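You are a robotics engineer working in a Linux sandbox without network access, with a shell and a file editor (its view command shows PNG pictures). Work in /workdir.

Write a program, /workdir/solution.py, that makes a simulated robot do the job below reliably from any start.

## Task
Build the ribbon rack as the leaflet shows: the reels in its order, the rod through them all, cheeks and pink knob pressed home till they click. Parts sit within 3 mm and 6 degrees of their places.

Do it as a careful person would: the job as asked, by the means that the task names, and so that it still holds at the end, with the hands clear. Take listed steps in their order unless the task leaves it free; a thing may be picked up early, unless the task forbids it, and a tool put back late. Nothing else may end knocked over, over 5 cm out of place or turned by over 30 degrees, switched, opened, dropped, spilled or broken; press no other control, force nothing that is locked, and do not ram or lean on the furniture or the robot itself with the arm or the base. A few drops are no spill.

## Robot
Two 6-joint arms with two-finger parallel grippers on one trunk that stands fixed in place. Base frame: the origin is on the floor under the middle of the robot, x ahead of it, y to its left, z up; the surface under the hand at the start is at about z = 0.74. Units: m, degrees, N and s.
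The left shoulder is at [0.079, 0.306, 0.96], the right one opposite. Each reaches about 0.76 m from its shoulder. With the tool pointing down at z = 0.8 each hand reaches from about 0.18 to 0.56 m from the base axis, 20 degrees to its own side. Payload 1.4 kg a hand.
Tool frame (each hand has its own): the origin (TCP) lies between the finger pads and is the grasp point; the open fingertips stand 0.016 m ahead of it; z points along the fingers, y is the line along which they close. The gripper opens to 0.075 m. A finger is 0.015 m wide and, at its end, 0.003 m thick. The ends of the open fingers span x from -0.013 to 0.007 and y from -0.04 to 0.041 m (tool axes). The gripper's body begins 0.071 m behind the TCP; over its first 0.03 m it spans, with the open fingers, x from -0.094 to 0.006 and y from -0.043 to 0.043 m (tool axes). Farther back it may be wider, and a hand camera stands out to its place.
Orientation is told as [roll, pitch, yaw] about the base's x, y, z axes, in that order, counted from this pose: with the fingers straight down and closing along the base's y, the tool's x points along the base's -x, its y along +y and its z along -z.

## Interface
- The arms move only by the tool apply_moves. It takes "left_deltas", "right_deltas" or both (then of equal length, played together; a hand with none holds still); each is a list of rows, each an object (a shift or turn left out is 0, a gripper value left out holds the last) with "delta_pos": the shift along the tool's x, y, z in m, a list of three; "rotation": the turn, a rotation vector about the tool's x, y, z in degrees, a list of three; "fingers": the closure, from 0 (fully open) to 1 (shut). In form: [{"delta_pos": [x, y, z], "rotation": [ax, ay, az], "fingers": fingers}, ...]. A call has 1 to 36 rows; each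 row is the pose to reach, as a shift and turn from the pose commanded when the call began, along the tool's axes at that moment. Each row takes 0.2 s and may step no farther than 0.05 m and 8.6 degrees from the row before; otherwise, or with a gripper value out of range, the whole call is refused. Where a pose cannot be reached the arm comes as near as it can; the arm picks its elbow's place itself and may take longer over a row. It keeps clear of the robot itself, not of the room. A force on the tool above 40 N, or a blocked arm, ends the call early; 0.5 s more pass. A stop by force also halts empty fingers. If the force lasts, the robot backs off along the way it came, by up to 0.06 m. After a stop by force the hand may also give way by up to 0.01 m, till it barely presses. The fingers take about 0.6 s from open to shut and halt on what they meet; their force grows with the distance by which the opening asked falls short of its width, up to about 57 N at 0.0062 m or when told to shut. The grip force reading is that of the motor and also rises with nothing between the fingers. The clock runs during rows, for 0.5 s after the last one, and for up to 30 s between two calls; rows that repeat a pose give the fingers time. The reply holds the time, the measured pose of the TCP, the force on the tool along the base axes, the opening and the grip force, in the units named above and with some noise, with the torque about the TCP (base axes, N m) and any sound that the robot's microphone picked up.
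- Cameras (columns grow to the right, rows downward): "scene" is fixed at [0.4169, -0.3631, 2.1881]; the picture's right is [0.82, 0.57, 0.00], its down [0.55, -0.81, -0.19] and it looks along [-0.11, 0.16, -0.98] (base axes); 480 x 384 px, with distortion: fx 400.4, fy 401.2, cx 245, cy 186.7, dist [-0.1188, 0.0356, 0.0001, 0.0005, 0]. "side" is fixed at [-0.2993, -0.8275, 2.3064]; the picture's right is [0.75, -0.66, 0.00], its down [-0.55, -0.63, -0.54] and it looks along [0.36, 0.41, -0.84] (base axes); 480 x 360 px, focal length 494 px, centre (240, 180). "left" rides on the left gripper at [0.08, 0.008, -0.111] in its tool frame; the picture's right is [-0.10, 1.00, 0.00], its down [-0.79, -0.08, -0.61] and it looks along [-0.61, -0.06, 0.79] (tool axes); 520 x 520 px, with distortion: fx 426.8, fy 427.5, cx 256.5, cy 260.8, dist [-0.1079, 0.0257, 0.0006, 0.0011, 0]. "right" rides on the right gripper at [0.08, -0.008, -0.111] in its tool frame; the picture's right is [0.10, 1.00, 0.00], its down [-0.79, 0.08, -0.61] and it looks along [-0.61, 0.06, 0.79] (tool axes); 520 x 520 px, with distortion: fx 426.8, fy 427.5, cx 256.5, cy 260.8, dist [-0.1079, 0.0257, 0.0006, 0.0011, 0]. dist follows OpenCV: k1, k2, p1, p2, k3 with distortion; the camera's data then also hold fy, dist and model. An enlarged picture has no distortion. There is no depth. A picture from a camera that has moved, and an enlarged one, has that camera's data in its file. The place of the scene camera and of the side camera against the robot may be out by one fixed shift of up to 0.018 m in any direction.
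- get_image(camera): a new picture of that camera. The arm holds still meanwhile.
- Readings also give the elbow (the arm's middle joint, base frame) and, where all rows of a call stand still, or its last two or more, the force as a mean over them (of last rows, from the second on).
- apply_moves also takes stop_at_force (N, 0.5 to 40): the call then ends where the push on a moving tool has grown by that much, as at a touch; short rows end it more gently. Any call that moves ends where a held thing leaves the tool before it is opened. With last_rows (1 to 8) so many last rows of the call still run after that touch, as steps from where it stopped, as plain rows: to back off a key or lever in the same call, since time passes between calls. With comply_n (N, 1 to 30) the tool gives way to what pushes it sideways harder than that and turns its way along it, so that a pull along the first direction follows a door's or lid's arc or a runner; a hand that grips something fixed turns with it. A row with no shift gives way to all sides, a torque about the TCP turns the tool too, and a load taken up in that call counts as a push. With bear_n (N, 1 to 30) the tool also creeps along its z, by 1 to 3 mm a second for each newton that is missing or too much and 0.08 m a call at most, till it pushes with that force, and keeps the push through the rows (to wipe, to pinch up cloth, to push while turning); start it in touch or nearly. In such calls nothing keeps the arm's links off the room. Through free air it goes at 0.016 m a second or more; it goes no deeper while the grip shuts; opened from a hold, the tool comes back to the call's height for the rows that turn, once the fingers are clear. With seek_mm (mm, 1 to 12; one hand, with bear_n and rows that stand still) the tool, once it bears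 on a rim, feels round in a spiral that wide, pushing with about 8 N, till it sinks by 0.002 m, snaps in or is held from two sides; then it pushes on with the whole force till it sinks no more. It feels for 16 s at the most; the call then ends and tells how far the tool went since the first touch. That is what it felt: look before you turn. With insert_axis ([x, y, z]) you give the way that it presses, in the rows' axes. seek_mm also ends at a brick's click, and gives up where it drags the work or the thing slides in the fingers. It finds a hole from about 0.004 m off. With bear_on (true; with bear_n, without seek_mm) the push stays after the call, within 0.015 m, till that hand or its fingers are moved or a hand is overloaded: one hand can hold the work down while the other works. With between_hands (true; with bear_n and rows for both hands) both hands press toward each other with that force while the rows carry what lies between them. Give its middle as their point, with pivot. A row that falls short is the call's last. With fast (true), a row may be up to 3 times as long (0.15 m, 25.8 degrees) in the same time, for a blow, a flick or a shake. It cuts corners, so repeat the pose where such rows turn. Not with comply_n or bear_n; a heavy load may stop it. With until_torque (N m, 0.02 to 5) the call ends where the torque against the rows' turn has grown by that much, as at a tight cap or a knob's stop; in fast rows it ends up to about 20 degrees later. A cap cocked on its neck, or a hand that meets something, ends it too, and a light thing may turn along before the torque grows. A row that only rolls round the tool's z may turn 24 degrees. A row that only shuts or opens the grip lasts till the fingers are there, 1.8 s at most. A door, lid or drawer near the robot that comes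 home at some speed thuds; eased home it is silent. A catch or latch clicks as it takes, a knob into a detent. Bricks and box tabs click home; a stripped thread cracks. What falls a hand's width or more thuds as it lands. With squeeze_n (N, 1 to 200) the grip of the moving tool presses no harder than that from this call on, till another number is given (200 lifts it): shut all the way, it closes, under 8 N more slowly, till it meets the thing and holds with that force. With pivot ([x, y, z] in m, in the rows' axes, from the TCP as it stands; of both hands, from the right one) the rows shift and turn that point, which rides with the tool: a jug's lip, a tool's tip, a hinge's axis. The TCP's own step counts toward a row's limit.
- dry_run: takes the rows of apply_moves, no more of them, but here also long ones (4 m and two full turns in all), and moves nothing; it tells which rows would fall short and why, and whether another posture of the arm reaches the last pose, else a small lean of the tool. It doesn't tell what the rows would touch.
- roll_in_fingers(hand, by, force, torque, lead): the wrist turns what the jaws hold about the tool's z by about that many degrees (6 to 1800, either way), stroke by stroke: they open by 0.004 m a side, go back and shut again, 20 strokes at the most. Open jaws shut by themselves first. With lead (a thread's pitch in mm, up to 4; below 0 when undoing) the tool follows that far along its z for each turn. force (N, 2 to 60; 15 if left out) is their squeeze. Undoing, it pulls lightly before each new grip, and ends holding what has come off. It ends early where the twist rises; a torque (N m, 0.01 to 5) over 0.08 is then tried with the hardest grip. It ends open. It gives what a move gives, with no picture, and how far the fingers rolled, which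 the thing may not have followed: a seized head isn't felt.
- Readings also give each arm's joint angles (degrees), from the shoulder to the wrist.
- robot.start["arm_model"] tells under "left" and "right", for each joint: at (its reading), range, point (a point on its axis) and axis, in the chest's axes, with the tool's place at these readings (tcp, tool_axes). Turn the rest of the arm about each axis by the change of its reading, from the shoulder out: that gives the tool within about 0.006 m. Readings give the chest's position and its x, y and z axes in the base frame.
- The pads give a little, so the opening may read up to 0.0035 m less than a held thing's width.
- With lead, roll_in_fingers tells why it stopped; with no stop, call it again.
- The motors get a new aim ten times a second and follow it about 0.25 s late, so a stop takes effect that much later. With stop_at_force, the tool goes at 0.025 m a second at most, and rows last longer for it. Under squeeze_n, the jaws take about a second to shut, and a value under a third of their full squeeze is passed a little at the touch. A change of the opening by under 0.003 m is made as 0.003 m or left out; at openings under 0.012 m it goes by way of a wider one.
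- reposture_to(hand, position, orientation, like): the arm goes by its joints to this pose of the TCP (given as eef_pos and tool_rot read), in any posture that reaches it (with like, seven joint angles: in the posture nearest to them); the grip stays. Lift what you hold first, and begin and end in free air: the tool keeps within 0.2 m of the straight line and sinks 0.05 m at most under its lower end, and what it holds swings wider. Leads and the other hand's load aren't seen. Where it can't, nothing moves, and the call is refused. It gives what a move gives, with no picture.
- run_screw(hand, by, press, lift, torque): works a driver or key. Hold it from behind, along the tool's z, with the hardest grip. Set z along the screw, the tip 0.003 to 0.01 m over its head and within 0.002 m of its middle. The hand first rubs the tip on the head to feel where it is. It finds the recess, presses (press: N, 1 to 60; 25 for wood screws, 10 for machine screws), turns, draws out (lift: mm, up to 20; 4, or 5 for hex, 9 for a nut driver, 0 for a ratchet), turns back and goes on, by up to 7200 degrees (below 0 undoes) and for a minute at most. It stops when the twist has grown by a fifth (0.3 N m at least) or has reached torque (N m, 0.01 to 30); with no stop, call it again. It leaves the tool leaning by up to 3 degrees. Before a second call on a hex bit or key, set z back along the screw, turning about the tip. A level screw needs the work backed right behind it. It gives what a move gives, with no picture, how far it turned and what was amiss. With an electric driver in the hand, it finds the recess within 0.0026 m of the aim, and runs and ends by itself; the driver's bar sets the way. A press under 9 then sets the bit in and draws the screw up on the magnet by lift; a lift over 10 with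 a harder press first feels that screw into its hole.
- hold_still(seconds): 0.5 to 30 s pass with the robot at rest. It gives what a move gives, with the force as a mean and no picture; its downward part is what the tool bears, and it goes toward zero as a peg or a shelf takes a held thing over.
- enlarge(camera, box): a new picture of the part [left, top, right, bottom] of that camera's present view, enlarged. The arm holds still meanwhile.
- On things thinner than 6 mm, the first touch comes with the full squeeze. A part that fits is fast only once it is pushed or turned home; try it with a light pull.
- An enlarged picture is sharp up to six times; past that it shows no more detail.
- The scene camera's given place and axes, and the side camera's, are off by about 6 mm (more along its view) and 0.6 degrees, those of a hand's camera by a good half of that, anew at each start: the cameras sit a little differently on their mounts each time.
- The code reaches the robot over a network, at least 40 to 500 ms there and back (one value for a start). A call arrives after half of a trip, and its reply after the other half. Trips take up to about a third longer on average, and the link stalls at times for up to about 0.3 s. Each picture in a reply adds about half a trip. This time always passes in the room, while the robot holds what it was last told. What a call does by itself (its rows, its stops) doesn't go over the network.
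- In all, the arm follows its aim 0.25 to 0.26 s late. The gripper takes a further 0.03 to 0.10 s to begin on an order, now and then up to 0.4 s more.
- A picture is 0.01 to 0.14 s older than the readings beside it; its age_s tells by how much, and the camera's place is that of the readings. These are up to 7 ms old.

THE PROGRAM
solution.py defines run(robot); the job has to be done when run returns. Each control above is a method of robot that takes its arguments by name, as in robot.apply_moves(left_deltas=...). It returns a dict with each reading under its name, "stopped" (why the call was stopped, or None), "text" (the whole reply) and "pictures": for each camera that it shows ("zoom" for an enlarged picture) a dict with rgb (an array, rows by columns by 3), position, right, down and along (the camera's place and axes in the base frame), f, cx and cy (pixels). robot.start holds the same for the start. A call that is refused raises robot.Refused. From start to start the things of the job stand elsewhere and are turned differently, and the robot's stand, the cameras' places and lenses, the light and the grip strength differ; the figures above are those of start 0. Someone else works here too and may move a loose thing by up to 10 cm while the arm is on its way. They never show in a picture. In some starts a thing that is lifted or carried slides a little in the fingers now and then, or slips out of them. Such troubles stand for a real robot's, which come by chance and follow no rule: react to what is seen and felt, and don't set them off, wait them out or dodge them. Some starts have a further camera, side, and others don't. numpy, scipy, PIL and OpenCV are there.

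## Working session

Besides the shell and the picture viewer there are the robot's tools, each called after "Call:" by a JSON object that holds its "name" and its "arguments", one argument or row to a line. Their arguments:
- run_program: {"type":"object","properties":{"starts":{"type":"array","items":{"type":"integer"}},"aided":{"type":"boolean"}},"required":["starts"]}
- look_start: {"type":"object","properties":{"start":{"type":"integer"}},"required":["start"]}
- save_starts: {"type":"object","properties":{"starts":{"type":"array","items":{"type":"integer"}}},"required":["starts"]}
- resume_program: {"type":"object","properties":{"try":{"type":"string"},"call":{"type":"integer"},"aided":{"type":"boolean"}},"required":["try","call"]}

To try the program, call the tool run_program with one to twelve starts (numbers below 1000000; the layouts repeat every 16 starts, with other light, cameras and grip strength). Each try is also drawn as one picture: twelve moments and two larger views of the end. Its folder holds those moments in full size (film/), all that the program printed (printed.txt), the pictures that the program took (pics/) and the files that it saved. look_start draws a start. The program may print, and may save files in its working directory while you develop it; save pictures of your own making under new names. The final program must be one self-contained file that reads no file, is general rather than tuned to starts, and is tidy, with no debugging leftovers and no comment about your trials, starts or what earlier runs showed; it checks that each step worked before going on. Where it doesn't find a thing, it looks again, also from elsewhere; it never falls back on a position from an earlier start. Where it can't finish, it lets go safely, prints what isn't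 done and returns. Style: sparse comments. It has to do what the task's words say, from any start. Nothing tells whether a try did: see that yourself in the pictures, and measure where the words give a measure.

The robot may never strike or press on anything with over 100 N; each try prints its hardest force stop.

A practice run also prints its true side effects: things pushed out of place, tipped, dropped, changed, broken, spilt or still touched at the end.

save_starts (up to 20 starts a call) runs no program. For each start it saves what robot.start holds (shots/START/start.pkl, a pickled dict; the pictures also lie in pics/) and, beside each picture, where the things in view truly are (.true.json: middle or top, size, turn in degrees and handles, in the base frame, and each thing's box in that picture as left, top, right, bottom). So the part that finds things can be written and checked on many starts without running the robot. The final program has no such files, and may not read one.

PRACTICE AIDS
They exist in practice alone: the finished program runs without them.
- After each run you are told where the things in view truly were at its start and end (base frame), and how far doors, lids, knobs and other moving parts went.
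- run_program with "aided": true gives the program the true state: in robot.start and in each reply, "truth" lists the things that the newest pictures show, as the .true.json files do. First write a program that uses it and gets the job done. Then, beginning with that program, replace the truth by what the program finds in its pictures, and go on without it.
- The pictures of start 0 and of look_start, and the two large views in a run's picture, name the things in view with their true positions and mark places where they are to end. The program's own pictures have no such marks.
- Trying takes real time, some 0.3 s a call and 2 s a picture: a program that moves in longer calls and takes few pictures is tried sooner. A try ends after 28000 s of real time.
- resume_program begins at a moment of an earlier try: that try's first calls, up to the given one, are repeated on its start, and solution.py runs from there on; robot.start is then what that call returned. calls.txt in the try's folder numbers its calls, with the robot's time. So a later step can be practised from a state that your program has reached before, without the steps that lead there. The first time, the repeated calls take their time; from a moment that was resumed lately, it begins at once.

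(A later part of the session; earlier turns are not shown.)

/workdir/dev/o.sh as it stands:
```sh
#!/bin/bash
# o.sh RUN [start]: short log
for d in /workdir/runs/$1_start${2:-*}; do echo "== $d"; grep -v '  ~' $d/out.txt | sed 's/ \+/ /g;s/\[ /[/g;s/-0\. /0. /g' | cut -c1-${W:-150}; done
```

```bash
cd /workdir/dev; cat room.py cell.py
```

```text
# ---------------------------------------------------------------- room for the hands

GRID = 1.5 * MM


def cells(points):
    return np.rint((points[..., :2] - AREA[:, 0]) / GRID).astype(np.int32)


def wire(solids, spacing):
    """Points along the edges of solids."""
    return np.concatenate([np.linspace(a, b, int(np.linalg.norm(b - a) / (spacing * MM)) + 2)
                           for solid in solids for a, b in solid.ends])


@lru_cache(maxsize=None)
def hand_points(gap):
    fingers = hand_solids(gap, 1)[:6]
    body = [Solid(box((-100, 12), both(max(54, gap / 2 + 31)), (-95, -58)), 'hand'),
            Solid(box((0, 112), both(28), (-148, -100)), 'hand'), Solid(box((-90, 2), both(46), (-215, -95)), 'hand')]
    points = np.vstack([wire(fingers[::3], 3), wire(fingers, 9), wire(body, 14)])
    return np.unique(points.round(4), axis=0).astype(np.float32)


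class Relief:
    """The height of all that stands on the table. Beyond the work place it rises, for the leaflet."""

    def __init__(self, table, things, outline):
        x, y = np.meshgrid(*(np.arange(*span, GRID) for span in AREA), indexing='ij')
        walls = ConvexHull(outline).equations
        outside = [a * x + b * y + c for a, b, c in walls]
        self.within = np.max(outside, 0) < 0.005
        beyond = np.max([out for out, wall in zip(outside, walls) if wall[0] > 0.7], 0)
        self.top = (table + 1.4 * np.maximum(beyond - 0.03, 0)).astype(np.float32)
        for thing in things:
            for solid in thing.solids:
                corners = np.maximum(cells(apply(thing.T, solid.points)), 0)
                part = tuple(slice(low, high + 1) for low, high in zip(corners.min(0), corners.max(0)))
                a, b, c, d = (solid.planes @ inv(thing.T)).T[..., None, None]
                z = -(a * x[part] + b * y[part] + d) / np.where(np.abs(c) < 1e-6, 1e-6, c)
                top, bottom = np.where(c > -1e-6, z, np.inf).min(0), np.where(c > -1e-6, -np.inf, z).max(0)
                self.top[part] = np.maximum(self.top[part], np.where(top > bottom, top, 0))
        self.widened = [self.widen(margin) + margin * MM for margin in (1.5, 3, 6)]

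    def widen(self, mm, image=None):
        size = 2 * round(mm * MM / GRID) + 1
        return cv2.dilate(self.top if image is None else image, cv2.getStructuringElement(cv2.MORPH_ELLIPSE, (size, size)))

    def index(self, points):
        return tuple(np.moveaxis(np.clip(cells(points), 0, np.array(self.top.shape) - 1), -1, 0))

    def crowding(self, poses, points):
        """The cost of how near these points come to anything, for each pose."""
        points = points @ poses[:, :3, :3].transpose(0, 2, 1).astype(np.float32) + poses[:, None, :3, 3].astype(np.float32)
        index = self.index(points)
        touched = [(points[..., 2] < heights[index]).any(1) for heights in self.widened]
        return np.select(touched, [np.inf, 4, 1], 0)


# ---------------------------------------------------------------- ways to hold a part

def grip(yaw=0, lean=0):
    """Fingers down, turned by yaw and leant away from the camera."""
    return spin(Z, yaw) @ spin(Y, -lean) @ pose(rotation=DOWNWARD)


def fan(middle, yaws, width, depths, leans=range(-180, 180, 5)):
    """Grips round one closing axis as (pose, width, cost); depths tell what holding further back costs."""
    return [(at(*middle) @ grip(yaw, lean) @ at(z=-depth), width, cost)
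            for yaw in yaws for lean in leans for depth, cost in depths.items()]


class Kind:
    """How a part can be held, which turns leave it as it is, and how it lies on a flat top."""

    def __init__(self, grips, spins=(0,), flips=False, rests=()):
        self.grips, self.widths, self.costs = (np.array(column) for column in zip(*grips))
        self.spins = np.array([spin(Y, angle) for angle in spins])
        self.holds = self.spins[:, None] @ self.grips
        self.flips = [(pose(), 0)] + [(spin(Z, 180), 2.5)] * flips
        self.rests, self.seating = rests, 0
        self.slack = round_part(1, 1.5) if len(spins) > 1 else doubt(1, 1.5)


ROUND = range(0, 360, 10)
CHEEK = Kind(fan((0, 0, 6), (0, 180), 9.8, {0: 0, 6: 1}) + fan((0, 0, -9), (90, -90), 48, {0: 1.5, 6: 1.5, 13: 2.5}), flips=True,
             rests=[at(z=4.9) @ spin(X, a) for a in (90, -90)] + [at(z=24) @ spin(Y, a) for a in (90, -90)])
REEL = Kind(fan((0, 0, 0), (90,), 51, {6: 0}), ROUND, flips=True, rests=[at(z=15.1) @ spin(X, a) for a in (90, -90)])
ROD = Kind(fan((0, 7, 0), (90,), 24, {5: 0, 8: 1}) + fan((0, -100, 0), (90,), 10, {5: 0, 12: 1}), ROUND,
           rests=[at(z=11.7) @ spin(X, 1.9)])
# The rod is set in only with its tip in the view of the hand's camera.
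ROD.seating = np.where((ROD.grips[:, 1, 0] > 0) & (ROD.grips[:, 1, 2] < -0.4) & (ROD.widths > 20), 0, np.inf)
KNOB = Kind(fan((0, -4, 0), (90,), 24, {3: 0, 8: 1}), ROUND, rests=[at(z=12)] + [at(z=12) @ spin(X, a) for a in (90, -90)])


def rate(hand, tools, gaps, ways, relief=None):
    """The cost of each tool pose, from which the hand must also be able to go the given ways."""
    lean, slope = -np.arcsin(np.clip(tools[..., 2, 0], -1, 1)) / DEG, np.abs(tools[..., 2, 1])
    cost = np.where((tools[..., 2, 2] < -0.5) & (slope < 0.6), ((lean - 15) / 30) ** 2 + (slope / 0.25) ** 2, np.inf)
    able = np.isfinite(cost)
    cost[able] += np.max([hand.strain(pose(way) @ tools[able]) for way in [0 * Z] + ways], 0)
    if relief:
        for gap in np.unique(gaps):
            able = np.isfinite(cost) & (gaps == gap)
            cost[able] += relief.crowding(tools[able], hand_points(float(gap)))
    return cost


def opened(width):
    return np.minimum(width + 20, OPENING)


# ---------------------------------------------------------------- the work place

LIFT = 0.07 * Z
CARRY = 0.085


def raised(T, mm):
    return at(z=mm) @ T


def poised(tool, mm):
    """A tool pose drawn back upward, in the plane of the fingers."""
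    return pose(unit(Z - tool[:3, 1] * tool[2, 1]) * mm * MM) @ tool


def miss(goal, T):
    return np.linalg.norm(goal[:3, 3] - T[:3, 3]) / MM


class Part(Thing):
    """seat is the part's place on the base, and entry the way from there to where it is set on, in mm."""

    def __init__(self, name, solids, parent, local, errors, kind, seat, entry=(0, 0, 0)):
        super().__init__(parent.world, name, solids, parent, local, errors)
        self.kind, self.seat, self.entry = kind, seat, np.array(entry) * MM
        self.points = wire(solids, 8)
        self.fitted = False


class Cell(Rig):
    def __init__(self, robot):
        super().__init__(robot)
        world, away = self.world, flat(5, 0, 0)
        self.table = world.table
        self.base = Thing(world, 'base', base_solids(), self.table, away)
        frame = Thing(world, 'frame board', frame_board_solids(), self.table, away)
        reels = Thing(world, 'reel board', reel_board_solids(), self.table, away)
        self.boards = [frame, reels]
        self.cheeks = [Part(name + ' cheek', cheek_solids(), frame, at(60, side * 50, 53.3), doubt(0.5, 1), CHEEK,
                            at(0, side * SLOT_Y, AXIS_Z)) for name, side in (('right', -1), ('left', 1))]
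        self.reels = [Part(colour + ' reel', reel_solids(colour), reels, at(*CRADLES[colour], 35), round_part(0.6, 1), REEL,
                           at(0, (2 - k) * PITCH, 47.3)) for k, colour in enumerate(ORDER)]
        self.rod = Part('rod', rod_solids(), frame, at(-90, 106.5, 34), round_part((0.7, 2, 0.5), 0.3), ROD,
                        at(0, 104.5, AXIS_Z), (0, 228, 0))
        self.knob = Part('knob', knob_solids(), frame, at(-12, -60, 24), round_part(1, 1), KNOB,
                         at(0, -107, AXIS_Z), (0, -35, 0))
        self.parts = self.cheeks + self.reels + [self.rod, self.knob]
        self.outline = np.zeros((0, 2))

    # Looking

    def region(self, view, centre, radius):
        seen = apply(inv(view.camera.T), centre)
        half = min(radius * MM * view.f[0] / seen[2], view.height / 2 - 1) * np.array([view.width / view.height, 1])
        middle = np.clip(view.project(seen), half, np.array([view.width, view.height]) - half)
        return np.r_[middle - half, middle + half]

    def track(self, view, thing):
        self.world.track(view, [thing] + ([] if thing in self.hands else thing.children()))
        return (thing.support or 0) > FOUND

    def look(self, hand, *things):
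        """Checks and corrects things, and what the hand holds, with the hand's camera."""
        view = self.picture(hand.camera)
        for thing in things:
            group = thing if thing.parent is self.table else thing.parent
            self.track(view, group)
            if (thing.support or 0) < FOUND:
                raise Setback(f'the {thing.name} is not where it was')
        if hand.held:
            hand.held.loosen(doubt((1, 0.2, 1), (0.3, 1.5, 0.3)), in_parent=True)
            if not self.track(view, hand.held):
                hand.held.loosen(doubt((6, 0.5, 6), (1, 12, 1)), in_parent=True)
                if not self.track(view, hand.held):
                    raise Setback(f'the {hand.held.name} does not sit in the fingers')
        return view

    def pin(self, thing, camera, local, errors):
        """Sets a thing on the table where a camera saw it, so that it shares that camera's error."""
        thing.put(self.table, local, upright(300, 30))
        G = thing.motion_on(camera)[[0, 1, 5]] / errors[[0, 1, 5], None]
        self.world.update(G.T @ G, np.zeros(G.shape[1]))

    def survey(self):
        self.park(*self.hands)
        scene = self.fixed[0]
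        view = self.picture(scene)
        for thing in [self.base] + self.boards:
            self.pin(thing, scene, candidates(view, thing, np.arange(-45, 46, 6))[0][1], upright(5, 3))
            self.track(view, thing)
            self.track(self.picture(scene, self.region(view, thing.T[:3, 3], 190)), thing)
            self.outline = np.vstack([self.outline, apply(thing.T, thing.solids[0].points)[:, :2]])
        for hand in self.hands:
            self.track(self.picture(hand.camera), hand)

    # Going about

    def relief(self, *without):
        things = [self.base] + self.boards + self.parts
        return Relief(self.table.T[2, 3], [t for t in things if t not in without and t.parent not in self.hands], self.outline)

    def aloft(self, hand, tool):
        """The tool pose raised till the hand and its load pass over everything."""
        points = hand_points(float(OPENING))
        if hand.held:
            points = np.vstack([points, apply(hand.held.local, hand.held.points)])
        return pose(Z * max(0, self.table.T[2, 3] + CARRY - apply(tool, points)[:, 2].min())) @ tool

    def journey(self, hand, goal):
        """A joint path up, across at a safe height, and down to the goal."""
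        path = hand.line(hand.q, self.aloft(hand, hand.T), 16)
        end = hand.nearest(self.aloft(hand, goal))
        count = int(max(np.abs(end - path[-1]).max() / (6 * DEG), miss(goal, hand.T) / 30)) + 1
        for q in np.linspace(path[-1], end, count + 1)[1:]:
            path.append(hand.nearest(self.aloft(hand, hand.chain.forward(q + hand.offset))))
        return path + hand.line(path[-1], goal, 16)

    def park(self, *hands):
        goals = {hand: pose((0.25, hand.sign * 0.55, 0.95)) @ grip(hand.sign * 30) for hand in hands}
        paths = {hand: self.journey(hand, goal) for hand, goal in goals.items() if miss(goal, hand.T) > 40}
        if paths:
            self.follow(paths, rest=2)

    def travel(self, hand, goal, alone=True, **options):
        if alone:
            self.park(*(other for other in self.hands if other is not hand))
        self.follow({hand: self.journey(hand, goal)}, **options)

    # Choosing grips

    def holds(self, hand, part, place, ways, relief=None):
        """For each of the part's grips: the cost of holding it so at a place, and the best spin for that."""
        cost = rate(hand, place @ part.kind.holds, opened(part.kind.widths), ways, relief)
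        return cost.min(0), cost.argmin(0)

    def seat_costs(self, hand, part, base, relief=None):
        ways = [LIFT + base[:3, :3] @ part.entry]
        return part.kind.seating + np.min([self.holds(hand, part, base @ part.seat @ flip, ways, relief)[0] + extra
                                           for flip, extra in part.kind.flips], 0)

    def turned(self, hand, part, place, ways, flips):
        """The turn of the held part that leaves it the same at this place and suits the hand best."""
        turns = np.array([flip @ turn for flip, _ in flips for turn in part.kind.spins])
        cost = rate(hand, place @ turns @ inv(part.local), opened(np.full(len(turns), round(hand.gap))), ways, self.relief())
        cost += np.repeat([extra for _, extra in flips], len(part.kind.spins))
        if np.isinf(cost.min()):
            raise Setback(f'the {part.name} cannot be set there in this grip')
        say('turned', cost.min(), cost.argmin())  #dbg
        return turns[cost.argmin()]

    def spots(self, part, relief):
        """Some poses in which the part could be laid on a free, flat top."""
        random, spots = self.world.random, []
        high, low = relief.widen(12), -relief.widen(12, -relief.top)
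        level = relief.within & (high - low < 1 * MM) & (high < self.table.T[2, 3] + 0.012)
        free = np.argwhere(level) * GRID + AREA[:, 0]
        for x, y in free[random.integers(len(free), size=4000)]:
            rest = part.kind.rests[random.integers(len(part.kind.rests))]
            spot = flat(x, y, random.uniform(-np.pi, np.pi), relief.top[relief.index(np.array([x, y]))]) @ rest
            if level[relief.index(apply(spot, part.points))].all():
                spots.append(spot)
        return spots[:500]

    def route(self, part, hands):
        """The hand and hold with which to take a part, and where to lay it first if that grip cannot seat it."""
        kind, relief = part.kind, self.relief(part)
        here = {hand: self.holds(hand, part, part.T, [LIFT], relief) for hand in self.hands}
        there = {hand: self.seat_costs(hand, part, self.base.T, relief) + kind.costs for hand in hands}

        def best(onward):
            costs = {hand: here[hand][0] + cost for hand, cost in onward.items()}
            hand = min(costs, key=lambda hand: costs[hand].min())
            k = costs[hand].argmin()
            return costs[hand][k], hand, kind.holds[here[hand][1][k], k], kind.widths[k]

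        def by_way_of(spot, relief=None):
            middle = {hand: self.holds(hand, part, spot, [LIFT], relief)[0] + kind.costs for hand in self.hands}
            onward = min(min((middle[hand] + there[hand]).min(), 30 + middle[hand].min()) for hand in hands)
            cost, *choice = best(middle)
            return cost + onward + 4 + miss(spot, part.T) / 300, *choice, spot

        options = [(*best(there), None)]
        if options[0][0] > 12:
            spots = sorted(self.spots(part, relief), key=lambda spot: by_way_of(spot)[0])
            options += [by_way_of(spot, relief) for spot in spots[:25]]
        cost, *choice = min(options, key=lambda option: option[0])
        say('route', part.name, round(options[0][0], 1), round(cost, 1), choice[0].name, tool_words(part.T @ choice[1]), choice[2], None if choice[3] is None else choice[3][:3, 3] * 1000)  #dbg
        if np.isinf(cost):
            raise Setback(f'no hand can take the {part.name}')
        return choice

    # Taking and laying

    def grasp(self, hand, thing, hold, width, alone=True):
        self.travel(hand, poised(thing.T @ hold, 65), alone, gap=opened(width))
        self.look(hand, thing)
        self.move(hand, poised(thing.T @ hold, 28), 12)
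        self.look(hand, thing)
        for _ in range(3):
            self.move(hand, thing.T @ hold, 7)
            if miss(thing.T @ hold, hand.T) < 2.5:
                break
        self.set_gap(hand, 0)
        say('grasped', thing.name, hand.gap, mmdeg(gap_of(thing.T @ hold, hand.T)))  #dbg
        if abs(hand.gap - width + 1) > 3.5:
            raise Setback(f'the fingers missed the {thing.name}')

    def take(self, hand, part, hold, width):
        self.grasp(hand, part, hold, width)
        if part.parent is not self.table:
            part.parent.loosen(upright(1.5, 0.7))
        local = inv(hand.T) @ part.T
        local[1, 3] = inv(hold)[1, 3]
        part.put(hand, local, np.zeros(6))
        part.loosen(doubt((1, 0.4, 1), 1), in_parent=True)
        hand.held = part
        self.move(hand, raised(hand.T, 18), 5, rest=0)

    def release(self, hand, parent=None, local=None):
        part, hand.held = hand.held, None
        self.relax(hand)
        self.set_gap(hand, opened(hand.gap - 4))
        if part:
            part.put(parent, local, part.kind.slack)
        hand.loosen(np.full(6, 0.2 * DEG))
        self.move(hand, poised(hand.T, 40), 8)

    def lay(self, hand, part, spot):
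        spot = spot @ self.turned(hand, part, spot, [LIFT], part.kind.flips[:1])
        below = min([self.base] + self.boards, key=lambda thing: miss(spot, thing.T))
        spot = inv(below.T) @ spot
        self.travel(hand, raised(below.T @ spot @ inv(part.local), 25))
        self.track(self.look(hand), below)
        self.move(hand, raised(below.T @ spot @ inv(part.local), 5), 7, rest=0)
        self.feed(hand, [(raised(below.T @ spot @ inv(part.local), -1.5), 0 * Z)], 2)
        self.release(hand, self.table, inv(self.table.T) @ below.T @ spot)
        part.loosen(part.kind.slack * 2)
        self.look(hand, part)
        say('laid', part.name, mmdeg(gap_of(below.T @ spot, part.T)))  #dbg

    def fetch(self, part, hands):
        """Gets a part into one of these hands, in a grip that can seat it."""
        for hand in hands:
            if hand.held is part:
                return hand
        for _ in range(4):
            hand, hold, width, spot = self.route(part, hands)
            self.take(hand, part, hold, width)
            if spot is None:
                return hand
            self.lay(hand, part, spot)
        raise Setback(f'no grip on the {part.name} suits its place')
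```

```bash
cd /workdir/dev; cat job.py dbg.py fr.py off.py
```

```text
# ---------------------------------------------------------------- the job

DIVIDERS = [entry for k in (-1.5, -0.5, 0.5, 1.5) for entry in
            fan((0, k * PITCH, 29), (0, 180), 3, {11: abs(k) - 0.5}, range(-20, 50, 5))]


def tilted(point, about_x, about_y=0):
    return at(*point) @ spin(X, about_x) @ spin(Y, about_y) @ inv(at(*point))


class Job(Cell):
    def hands_for(self, part):
        return {self.rod: [self.left], self.knob: [self.right]}.get(part, self.hands)

    def stations(self):
        """Free places to which the base can be drawn, its own first."""
        relief = self.relief(self.base, *self.base.children())
        free = relief.within & (relief.widen(9) < self.table.T[2, 3] + 2 * MM)
        foot = wire(self.base.solids[:1], 10)
        here = self.base.T
        goals = [flat(here[0, 3] + dx * MM, here[1, 3] + dy * MM, yaw * DEG, here[2, 3])
                 for dx in range(-175, 76, 25) for dy in range(-75, 76, 25) for yaw in range(-6, 19, 6)]
        return [here] + [goal for goal in goals if all(
            free[relief.index(apply(here @ nudge(gap_of(here, goal) * share), foot))].all() for share in (1, 0.75, 0.5))]

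    def place_base(self):
        """Draws the base to where the hands reach all that is still to be fitted, unless it is there."""
        todo = [part for part in self.cheeks + self.reels[::4] + [self.rod, self.knob] if not part.fitted]
        picks = {(part, hand): np.minimum(self.holds(hand, part, part.T, [LIFT], self.relief(part))[0], 6) + part.kind.costs
                 for part in todo for hand in self.hands_for(part)}

        def cost(station):
            total = 0 if miss(station, self.base.T) < 1 else 3 + miss(station, self.base.T) / 50
            for part in todo:
                total += min((self.seat_costs(hand, part, station) + picks[part, hand]).min() for hand in self.hands_for(part))
            return total

        stations = self.stations()
        costs = [cost(station) for station in stations]
        goal = stations[int(np.argmin(costs))]
        say('station', len(stations), round(costs[0], 1), round(min(costs), 1), self.base.T[:2, 3] * 1000, round(yaw_of(self.base.T) / DEG), goal[:2, 3] * 1000, round(yaw_of(goal) / DEG))  #dbg
        if goal is not stations[0]:
            self.draw_base(goal)

    def draw_base(self, goal):
        shift, relief = inv(self.base.T) @ goal, self.relief()
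        handles = Kind(DIVIDERS)
        costs = {hand: handles.costs + rate(hand, self.base.T @ handles.grips, opened(handles.widths), [LIFT], relief)
                 + rate(hand, goal @ handles.grips, None, [LIFT]) for hand in self.hands}
        hand = min(costs, key=lambda hand: costs[hand].min())
        k = costs[hand].argmin()
        say('handle', hand.name, costs[hand][k], tool_words(self.base.T @ handles.grips[k]))  #dbg
        if np.isinf(costs[hand][k]):
            raise Setback('no hand can draw the base')
        self.grasp(hand, self.base, handles.grips[k], handles.widths[k])
        hold, start = hand.on(self.base), self.base.T
        try:
            self.feed(hand, [(self.base.T @ shift @ hold, 0 * Z)], 8)
        finally:
            moved = hand.T @ inv(hold)
            self.base.local = flat(moved[0, 3], moved[1, 3], yaw_of(moved))
            self.base.loosen(upright(4, 3))
        self.release(hand)
        self.look(hand, self.base)
        say('drawn', mmdeg(gap_of(start @ shift, self.base.T)))  #dbg

    def bring(self, part, offset, alone=True):
        """Fetches a part and holds it at an offset from its seat. Returns the hand and its pose for any offset."""
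        hand = self.fetch(part, self.hands_for(part))
        ways = [LIFT + self.base.T[:3, :3] @ part.entry]
        turn = self.turned(hand, part, self.base.T @ part.seat, ways, part.kind.flips)

        def tool(offset):
            return self.base.T @ part.seat @ offset @ turn @ inv(part.local)

        def error():
            return gap_of(part.seat, part.on(self.base) @ inv(turn)) / doubt(1, 1)

        self.travel(hand, tool(offset), alone)
        self.look(hand, self.base)
        return hand, tool, error

    def touched(self, hand):
        """Looks again after the held part has met the base."""
        self.base.loosen(upright(3, 1.5))
        hand.loosen(np.full(6, 0.25 * DEG))
        self.look(hand, self.base)

    def along_base(self, *force):
        return self.base.T[:3, :3] @ force

    def fit_cheek(self, cheek):
        out = np.sign(cheek.seat[1, 3])

        def corner(x, y, z, tilt=1):
            """The tenon goes in by one corner, is led against two walls of the slot and then set upright."""
            return at(x, out * y, 12 + z) @ tilted((13, -out * 4.9, -43), out * 5 * tilt, 5 * tilt)

        hand, tool, error = self.bring(cheek, corner(-3.5, 5, 40))
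        for _ in range(5):
            self.move(hand, tool(corner(-3.5, 4, 8)), 8)
            self.look(hand, self.base)
            say('  hover', error() - gap_of(pose(), corner(-3.5, 4, 8)) / doubt(1, 1))  #dbg
            self.feed(hand, [(tool(corner(-3.5, 2.5, 3)), 0 * Z), (tool(corner(-3.5, 2.5, -3)), 0 * Z),
                             (tool(corner(-3.5, -1.5, -3.5)), self.along_base(0, -2 * out, -1)),
                             (tool(corner(1.5, -1, -4)), self.along_base(2, -out, -1)),
                             (tool(corner(0.5, -0.5, -7, 0)), self.along_base(1, 0, -2)),
                             (tool(pose()), -3 * Z)], 1.5)
            self.touched(hand)
            say('  fed', error())  #dbg
            if error()[2] < 5:
                if not TRIAL(): break  #dbg
                self.move(hand, raised(hand.T, 25), 4);self.touched(hand);continue  #dbg
                break
            self.move(hand, raised(hand.T, 10), 4, rest=0)
        else:
            raise Setback(f'the {cheek.name} does not enter its slot')
        clicks, seated = self.clicks, cheek.seat @ nudge(np.r_[0, 0, 0, 0, 0, np.pi * (cheek.on(self.base)[0, 0] < 0)])
        aim = hand.aim
        for force in (15, 21, 27):
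            self.play({hand: np.linspace(hand.aim, aim + hand.give(-force * Z), 5)[1:]})
            if self.clicks > clicks:
                break
        self.release(hand, self.base, seated)
        self.look(hand, cheek)
        say('  pressed', force, self.clicks - clicks, mmdeg(gap_of(seated, cheek.local)))  #dbg
        if self.clicks == clicks:
            raise Setback(f'the {cheek.name} did not click')
        cheek.fitted = True

    def fit_reel(self, reel):
        """An end reel goes down along its cheek. The others go in aslant, by the rim away from the last reel."""
        end = reel in self.reels[::4]
        side = 1 if reel is self.reels[0] else -1

        def rim(y, z):
            return at(0, side * y, z) @ tilted((0, side * 15, -26), 0 if end else -side * 3.5)

        start = -1.5 if end else 2
        hand, tool, error = self.bring(reel, rim(start, 64))
        for _ in range(5):
            self.move(hand, tool(rim(start, 25)), 8)
            self.look(hand, self.base)
            say('  hover', error() - gap_of(pose(), rim(start, 25)) / doubt(1, 1))  #dbg
            push = self.along_base(0, side, 0)
            entry = [(tool(rim(3, 22)), push), (tool(rim(3, 13)), push)] if end else \
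                [(tool(rim(-2.5, 21)), 0 * Z), (tool(rim(-2.5, 14)), 0 * Z), (tool(rim(2, 13)), 2 * push)]
            self.feed(hand, entry + [(tool(rim(0.5, 7)), 0 * Z), (tool(at(z=-1)), -Z)], 1.8)
            self.touched(hand)
            say('  fed', error())  #dbg
            if error()[2] < 7:
                break
            self.move(hand, raised(hand.T, 8), 4, rest=0)
        else:
            raise Setback(f'the {reel.name} does not enter its bay')
        self.release(hand, self.base, reel.seat)
        self.look(hand, reel)
        say('  left', mmdeg(gap_of(reel.seat, reel.local)))  #dbg
        reel.fitted = True

    def fit_rod(self, rod):
        hand, tool, error = self.bring(rod, at(0, 230, 12))
        tip = at(y=-216.5)
        for _ in range(4):
            self.move(hand, tool(at(0, 218, -0.5)), 6)
            self.look(hand, self.base)
            off = (rod.on(self.base) @ tip)[:3, 3] / MM - [0, 0, AXIS_Z - 0.5]
            say('  hover', error(), off)  #dbg
            if np.hypot(off[0], off[2]) < 2:
                break
        for out in (180, 140, 100, 60, 25, -1):
            before = self.base.T
            self.feed(hand, [(tool(at(0, out, -0.5)), 0 * Z)], 5)
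            self.base.loosen(upright(5, 1))
            self.touched(hand)
            say('  fed', out, error(), 'base', mmdeg(gap_of(before, self.base.T))[[0, 1, 5]])  #dbg
        self.release(hand, self.base, rod.seat)
        self.look(hand, rod)
        say('  left', mmdeg(gap_of(rod.seat, rod.local)))  #dbg
        rod.fitted = True

    def fit_knob(self, knob):
        hand, tool, error = self.bring(knob, at(0, -38, 8))
        costs, spins = self.holds(self.left, self.rod, self.rod.T, [LIFT], self.relief(self.rod))
        k = (costs + ROD.costs + ROD.seating).argmin()
        self.grasp(self.left, self.rod, ROD.holds[spins[k], k], ROD.widths[k], alone=False)
        self.base.loosen(upright(2, 1))
        for _ in range(4):
            self.move(hand, tool(at(y=-27)), 6)
            self.look(hand, self.base)
            say('  hover', error())  #dbg
            if np.hypot(*error()[[0, 2]]) < 1.8:
                break
        clicks = self.clicks
        self.feed(hand, [(tool(at(y=-2)), 0 * Z)], 2.5)
        self.touched(hand)
        say('  fed', error())  #dbg
        aims = {hand: hand.aim for hand in self.hands}
        for force in (5, 10, 15, 20, 25):
            self.play({hand: np.linspace(hand.aim, aims[hand] + hand.give(self.along_base(0, -hand.sign * force, 0)), 5)[1:]
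                       for hand in self.hands})
            before = self.base.T;self.touched(hand);say('  force', force, error(), 'base', mmdeg(gap_of(before, self.base.T))[[0, 1, 5]])  #dbg
            if self.clicks > clicks:
                break
        self.relax(*self.hands)
        self.release(hand, self.base, knob.seat)
        self.release(self.left)
        self.look(hand, knob)
        say('  left', mmdeg(gap_of(knob.seat, knob.local)))  #dbg
        knob.fitted = self.clicks > clicks

    def build(self):
        self.survey()
        self.place_base()
        for cheek in self.cheeks:
            self.fit_cheek(cheek)
        for reel in self.reels:
            self.fit_reel(reel)
        self.fit_rod(self.rod)
        self.fit_knob(self.knob)
        self.park(*self.hands)


def run(robot):
    Job(robot).build()
import pickle, time, traceback
np.set_printoptions(precision=1,suppress=True,linewidth=200)
import os
_out=open(os.environ.get('OUT','out.txt'),'w')
def say(*a): print(f'[{len(TAP.log)-1}]',*[round(float(x),1) if isinstance(x,float) else x for x in a],file=_out,flush=True)
class Tap:
    def __init__(s,robot): s.r=robot;s.start=robot.start;s.log=[('start',{},robot.start)];s.Refused=robot.Refused;globals()['TAP']=s
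    def __getattr__(s,name):
        def f(**k):
            r=getattr(s.r,name)(**k);s.log.append((name,k,r))
            ex=[l for l in r['text'].split('\n') if not l.startswith(('left_','right_','chest','time_s','taken')) and 'allow' not in l and 'times' not in l]
            if ex: say('  !',ex)
            return r
        return f
    def save(s): pickle.dump(s.log,open('log.pkl','wb'))
def mmdeg(d): return d*np.r_[[1000]*3,[1/DEG]*3]
def sig(a,b): G=a.motion_on(b);return mmdeg(np.sqrt(np.abs(np.diag(G@a.world.P@G.T))))
def _overlay(view,sets,s=1.5,gamma=0.7):
    im=cv2.resize((255*(view.rgb/255.)**gamma).astype(np.uint8),None,fx=s,fy=s,interpolation=cv2.INTER_CUBIC)
    for e,T in sets:
        if not len(e.points): continue
        px,n,off,w=e.match(T,2)
        for p,o,ww,vg in zip(px,off,w,e.vague):
            cv2.circle(im,tuple(int(v) for v in ((p+.5)*s-.5)*16),12,(0,255,0) if ww>.25 and abs(o)<1.5 else ((255,200,0) if vg else (255,0,0)),-1,cv2.LINE_AA,4)
    return im
_track=World.track
def _dtrack(self,view,group,*a,**k):
    before=[t.on(view.camera) for t in group];t0=time.process_time()
    r=_track(self,view,group,*a,**k);n=len(TAP.log)-1
    say(f'      ~{view.camera.name}:',' '.join(f'{t.name}={t.support:.2f}' for t in group if t.support is not None),'moved',mmdeg(gap_of(before[0],group[0].on(view.camera))),f'{time.process_time()-t0:.1f}s')
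    view.sets=getattr(view,'sets',[])+[(self.edges(view,t),t.on(view.camera)) for t in group]
    cv2.imwrite(f'ov_{n:03d}.jpg',_overlay(view,view.sets)[...,::-1])
    return r
World.track=_dtrack

def tool_words(T): return f'yaw {np.degrees(np.arctan2(-T[0,1],T[1,1])):.0f} lean {-np.degrees(np.arcsin(T[2,0])):.0f} slope {np.degrees(np.arcsin(T[2,1])):.0f}'
def TRIAL(): return False
_run=run
def run(robot):
    robot=Tap(robot)
    try: _run(robot)
    except Exception: say(traceback.format_exc(-4))
    finally: robot.save()
from off import *
import glob
from PIL import Image
exec(open('tools.py').read().split('def scatter')[1].join(['def scatter','']))
def replay(path):
    L=pickle.load(open(path,'rb'));st=L[0][2];out=[]
    for side in ('left','right'):
        h=Hand(World(),side,st);aim=h.q.copy();gap=75
        for i,(n,k,r) in enumerate(L[1:],1):
            if n=='reposture_to' and k['hand']==side: aim=h.q.copy();h.read(r)
            if n!='apply_moves': continue
            q0=h.q.copy();h.read(r)
            if side+'_deltas' not in k: continue
            O=h.chain.forward(aim);A=np.array([aim]+[h.chain.solve(O@nudge(np.r_[w['delta_pos'],np.radians(w['rotation'])])) for w in k[side+'_deltas']])
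            aim=A[-1]
            if r['stopped']: continue
            out.append(dict(side=side,i=i,A=A,q0=q0,q=h.q.copy(),T=h.T,gap=h.gap,chain=h.chain,F=np.array(r[side+'_contact_force'])))
    return out
def gravity(ch,q):
    T,ax,p=ch.frames(q);W=apply(T,ch.wrist);g=apply(T,[-.03,0,-.1])
    m=[(1.3,(p[1]+p[2])/2,1),(1.0,(p[2]+p[3])/2,2),(.4,p[3],2),(.4,W,3),(.9,g,5)]
    return np.array([sum(w*9.8*np.cross(c-p[j],-Z)@ax[j] for w,c,last in m if j<=last) for j in range(6)])
if __name__=='__main__':
    ims=[]
    for f in sys.argv[1:]:
        D=replay(f)
        for side in ('left','right'):
            row=[]
            for j in range(6):
                sets=[[],[],[],[]]
                for d in D:
                    A=d['A']
                    if d['side']!=side or len(A)<7 or np.abs(A[-1]-A[-4]).max()>1e-4: continue
                    v=(A[-4,j]-A[-7,j])/3/DEG
                    if abs(v)<.05 or abs(d['q'][j]-d['q0'][j])<1*DEG: continue
                    if np.abs(np.diff(A[:,j]))[-7:].max()>abs(v)*DEG*2: continue
                    sets[int(v>0)+2*int(abs(v)>.6)].append((gravity(d['chain'],d['q'])[j],(A[-1,j]-d['q'][j])/DEG))
                row.append(scatter([np.array(s).T if s else [[],[]] for s in sets],[(-1,1),(0,14),(0,10),(-2,4),(-2,2),(-1,1)][j],(-3,3),f'{f[-14:-8]} {side} J{j+1}',size=(230,200),gs=(2,1)))
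            ims.append(np.hstack(row))
    Image.fromarray(np.vstack(ims)).save('../pics/m.png')
# offline planner check on the true layouts
import os,sys,pickle,json,time
os.environ['OUT']='/dev/null'
exec(open('/workdir/solution.py').read())
_out=sys.stdout
def layout(s):
    t=json.load(open(f'/workdir/shots/{s}/pics/000_scene.true.json'))['things']+json.load(open(f'/workdir/shots/{s}/pics/000_side.true.json'))['things']
    T={x['name']:x for x in t}
    def F(n): return flat(*T[n]['centre'][:2],(T[n]['yaw']+90)*DEG)
    rod=T['rack rod'];fr=flat(*rod['centre'][:2],rod['yaw']*DEG)@pose((.091,-.0035,0))
    return F('ribbon rack base'),F('ribbon rack frame parts board') if 'ribbon rack frame parts board' in T else fr,F('ribbon rack reel parts board')
class Fake:
    Refused=Exception
    def __init__(s,n): s.start=pickle.load(open(f'/workdir/shots/{n}/start.pkl','rb'))
def make(s):
    j=Job(Tap(Fake(s)))
    for t,T in zip([j.base]+j.boards,layout(s)):
        t.local=T;j.outline=np.vstack([j.outline,apply(t.T,t.solids[0].points)[:,:2]])
    return j
if __name__=='__main__':
  for s in map(int,sys.argv[1:]):
    j=make(s);print('== start',s,flush=True);t0=time.time()
    def draw(goal): j.base.local=inv(j.table.T)@goal
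    j.draw_base=draw;j.place_base();t1=time.time()
    for p in j.parts:
        for _ in range(3):
            try: hand,hold,w,spot=j.route(p,j.hands_for(p))
            except Setback as e: print(e);break
            if spot is None: break
            p.parent,p.local=j.table,inv(j.table.T)@spot
        p.parent,p.local=j.base,p.seat
    print(round(t1-t0,1),round(time.time()-t1,1),flush=True)
```

```bash
cd /workdir; ls runs; ls -la runs/018_start4/log.pkl; cat dev/tools.py; W=170 dev/o.sh 018 4 | head -70
```

```text
002_start1
003_start1
004_start1
005_start4
006_start5
007_start6
008_start2
009_start2
010_start2
011_start3
011_start7
012_start4
013_start4
014_start13
015_start13
016_start4
017_start12
017_start14
017_start4
018_start11
018_start14
018_start4
018_start8
-rw-r--r-- 1 agent agent 56388544 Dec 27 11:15 runs/018_start4/log.pkl
import pickle,glob,json,sys,os
D=os.path.dirname(os.path.abspath(__file__))
for m in ('geo','shapes','see','kin','world','find','rec'): exec(open(f'{D}/{m}.py').read())
np.set_printoptions(precision=3,suppress=True,linewidth=170)
from PIL import Image
def log(n): return pickle.load(open(glob.glob(f'{D}/../runs/{n}*/log.pkl')[0],'rb'))
def pics(n): return [(k.get('tag'),k.get('camera'),c,p,k,r) for nm,k,r in log(n)[1:] for c,p in r['pictures'].items()]
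def grid(ims,out,cols):
    w=max(i.shape[1] for i in ims);h=max(i.shape[0] for i in ims);rows=-(-len(ims)//cols)
    W=np.zeros((h*rows,w*cols,3),np.uint8)
    for k,i in enumerate(ims): W[h*(k//cols):h*(k//cols)+i.shape[0],w*(k%cols):w*(k%cols)+i.shape[1]]=i
    Image.fromarray(W).save(f'{D}/../pics/{out}.png')
def overlay(view,sets,s=2,gamma=0.75):
    im=cv2.resize((255*(view.rgb/255.)**gamma).astype(np.uint8),None,fx=s,fy=s,interpolation=cv2.INTER_CUBIC)
    for e,T in sets:
        if not len(e.points): continue
        px,n,off,w=e.match(T,2)
        for p,o,ww in zip(px,off,w):
            cv2.circle(im,tuple(int(v) for v in ((p+.5)*s-.5)*16),int(10*s**.5),(0,255,0) if ww>.3 and abs(o)<1 else (255,0,0),-1,cv2.LINE_AA,4)
    return im
def rect(view,T,u,v,origin,ur,vr,res=0.25,step=10):
    # rectified picture of a plane of a body (mm)
    a=np.arange(ur[0],ur[1],res);b=np.arange(vr[0],vr[1],res)
    P=(np.array(origin)+a[None,:,None]*u+b[:,None,None]*v)*MM
    px=view.project(apply(T,P)).astype(np.float32)
    im=cv2.remap((255*(view.rgb/255.)**.7).astype(np.uint8),px[...,0],px[...,1],cv2.INTER_CUBIC)
    ov=im.copy()
    for x in range(int(np.ceil(ur[0]/step))*step,int(ur[1]),step):
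        c=int(round((x-ur[0])/res));cv2.line(ov,(c,0),(c,len(b)),(0,255,255),1);cv2.putText(im,str(x),(c+1,10),0,.35,(0,0,255));cv2.putText(ov,str(x),(c+1,10),0,.35,(0,0,255))
    for y in range(int(np.ceil(vr[0]/step))*step,int(vr[1]),step):
        c=int(round((y-vr[0])/res));cv2.line(ov,(0,c),(len(a),c),(0,255,255),1);cv2.putText(im,str(y),(0,c-1),0,.35,(0,0,255));cv2.putText(ov,str(y),(0,c-1),0,.35,(0,0,255))
    return cv2.addWeighted(im,.75,ov,.25,0)
def simplefit(views,solids,T,others=lambda T:[],reaches=(24,12,6,3,2,2),sig=(.02,.02,.02,.05,.05,.05)):
    T0=T
    for reach in reaches:
        E=[Edges(v,solids,T,[(TABLE,T)]+others(T),T[:3,2]) for v in views]
        for it in range(3):
            H=np.diag(1/np.array(sig)**2);g=-H@gap_of(T0,T)
            for e in E:
                if not len(e.points): continue
                px,n,off,w=e.match(T,reach);J=e.slopes(T,n)
                w=w*e.weight/(1+(off/(.35*reach))**2)/(.35*reach)**2
                H=H+J.T@(J*w[:,None]);g=g+J.T@(w*off)
            T=T@nudge(np.linalg.solve(H,g))
    return T,E
def scatter(sets,xr,yr,title='',size=(260,260),gs=(1,.5)):
    im=np.full((size[1],size[0],3),255,np.uint8);f=lambda x,y:(int((x-xr[0])/(xr[1]-xr[0])*size[0]),int((yr[1]-y)/(yr[1]-yr[0])*size[1]))
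    for x in np.arange(np.ceil(xr[0]/gs[0]),xr[1]/gs[0])*gs[0]: cv2.line(im,f(x,yr[0]),f(x,yr[1]),(120,)*3 if x==0 else (220,)*3)
    for y in np.arange(np.ceil(yr[0]/gs[1]),yr[1]/gs[1])*gs[1]: cv2.line(im,f(xr[0],y),f(xr[1],y),(120,)*3 if y==0 else (220,)*3)
    for (xs,ys),c in zip(sets,[(220,0,0),(0,150,0),(0,0,255),(200,130,0),(150,0,150),(0,0,0)]*3):
        for x,y in zip(xs,ys): cv2.circle(im,f(x,y),2,c,-1)
    cv2.putText(im,title,(3,12),0,.4,(0,0,0));cv2.rectangle(im,(0,0),(size[0]-1,size[1]-1),(0,0,0));return im
== /workdir/runs/018_start4
[7] station 187 10.5 9.8 [375.4 -2.4] -4 [375.4 -2.4] 6
[7] handle left 4.0 yaw -4 lean 15 slope 0
[13] grasped base 3.0 [1.6 -0.6 -0.5 0.1 0. 0.2]
[18] drawn [-0.6 1.6 0. 0. 0. -1.7]
[18] route right cheek 0.4 0.4 left yaw 17 lean 25 slope 0 9.8 None
[24] grasped right cheek 9.6 [-0.2 0.8 -1.3 0. 0. 0.1]
[25] turned 0.2 0
[29] hover [1.5 -2.1 3.5 0.1 0.6 -0.1]
[31] fed [-0.1 0.8 2.1 0. -0.6 0.3]
[32] ! ['heard: snap']
[36] pressed 15 1 [-0.3 0.1 0.3 -0.5 -0.3 -1.2]
[36] route left cheek 0.0 0.0 left yaw 17 lean 16 slope 1 9.8 None
[42] grasped left cheek 9.6 [-0.5 -0.3 -1.9 0.1 -0.4 0. ]
[43] turned 0.0 0
[47] hover [-2.9 0.9 1.6 0.2 -1.7 -0.4]
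[49] fed [0.9 -0.2 1.9 -0.2 -0.2 0. ]
[52] ! ['heard: snap']
[56] pressed 27 1 [0.1 0. 0. 0.4 -0.2 1.2]
[56] route red reel 0.7 0.7 right yaw 91 lean 10 slope -0 51 None
[63] grasped red reel 51.1 [-0.1 0.5 -0.5 0. 0. -0.3]
[64] turned 0.5 35
[68] hover [-0.9 0.8 2.3 -0.7 0.1 0. ]
[70] fed [0.2 1.4 0.8 0.5 0. -0.4]
[74] left [-0.1 0.9 1.4 0.2 0. 0. ]
[74] route yellow reel 0.2 0.2 right yaw 91 lean 11 slope -0 51 None
[82] grasped yellow reel 51.1 [0.7 1.3 0.2 -0.1 0. 0.6]
[83] turned 0.1 0
[87] hover [9.4 7.1 21.9 2.3 -2.1 -0.3]
[89] fed [9.3 3. 48.6 1.2 -3.5 0.1]
[92] hover [-8.4 -12. -8.7 -3.2 2.1 -0.2]
[94] fed [2.2 1.2 0.7 0.2 0.2 -0.5]
[98] left [0.2 0.5 1.2 0.2 0. 0. ]
[98] route green reel 0.0 0.0 right yaw 91 lean 15 slope -0 51 None
[106] grasped green reel 51.1 [1.8 4.2 2.3 -0.6 0.1 0.2]
[107] turned 0.0 0
[111] hover [1.4 0. 1.1 -0.2 -0.2 -0.1]
[113] fed [2.1 -2.3 18.2 -0.1 0.6 -1.2]
[116] hover [-2.3 -0.9 -6.9 -0.7 0.9 0.2]
[118] fed [1.7 0.9 2. 0.6 0.1 -0.4]
[122] left [0.3 0.5 0.9 0.4 0. 0.1]
[122] route blue reel 0.0 0.0 right yaw 91 lean 16 slope -0 51 None
[129] grasped blue reel 51.1 [-1.1 -0.2 -1.8 0.5 -0.1 -0.1]
[130] turned 0.0 0
[134] hover [-0.2 -0.7 -0.6 -0.8 0.3 -0.1]
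[136] fed [0.8 -1.4 18.3 -0.9 0.3 -1. ]
[139] hover [-1.8 -2.7 -6.4 -0.7 0.8 -0.1]
[141] fed [2. 0.9 2.2 0.4 0.4 -0.1]
[145] left [0.2 0.9 0.9 0.4 0. 0.1]
[145] route purple reel 0.0 0.0 right yaw 92 lean 15 slope -0 51 None
[151] grasped purple reel 51.1 [0.5 -0.6 -1.1 0. 0. -0.2]
[152] turned 0.0 0
[156] hover [2.2 -2.5 1.8 1.5 0.1 -0.5]
[158] fed [0.2 -0.5 1.1 -0.7 0.4 -0.4]
[162] left [0.3 -0.3 0.8 0.8 0. -0.2]
[162] route rod 3.1 3.1 left yaw -73 lean 25 slope -10 24 None
[169] grasped rod 22.6 [-1. -0.1 -0.1 0.1 0. 0. ]
[170] turned 4.1 35
[174] hover [0.6 217.3 -0.7 0. 0.1 0.1] [1. 105.3 -0.2]
[176] fed 180 [-2.6 173.8 -4.1 -0.9 0.8 0.5] base [-1.4 5.2 -0.3]
[178] fed 140 [-1.4 144.5 -0.6 0.1 0.1 0.1] base [1.2 -2.3 0. ]
[180] fed 100 [-2.4 107.6 -2.8 5.7 0.3 1.2] base [0.2 -7.4 -0.4]
[182] fed 60 [3.1 72.9 -5. 7. 0.6 -2.1] base [3.1 0.3 2.6]
[184] fed 25 [-2. 39.9 -3.5 4.9 -0.2 1.4] base [0.5 0.8 -1.2]
[186] Traceback (most recent call last):
 File "solution.py", line 1406, in build
 self.fit_rod(self.rod)
 File "solution.py", line 1362, in fit_rod
 self.touched(hand)
 File "solution.py", line 1274, in touched
```

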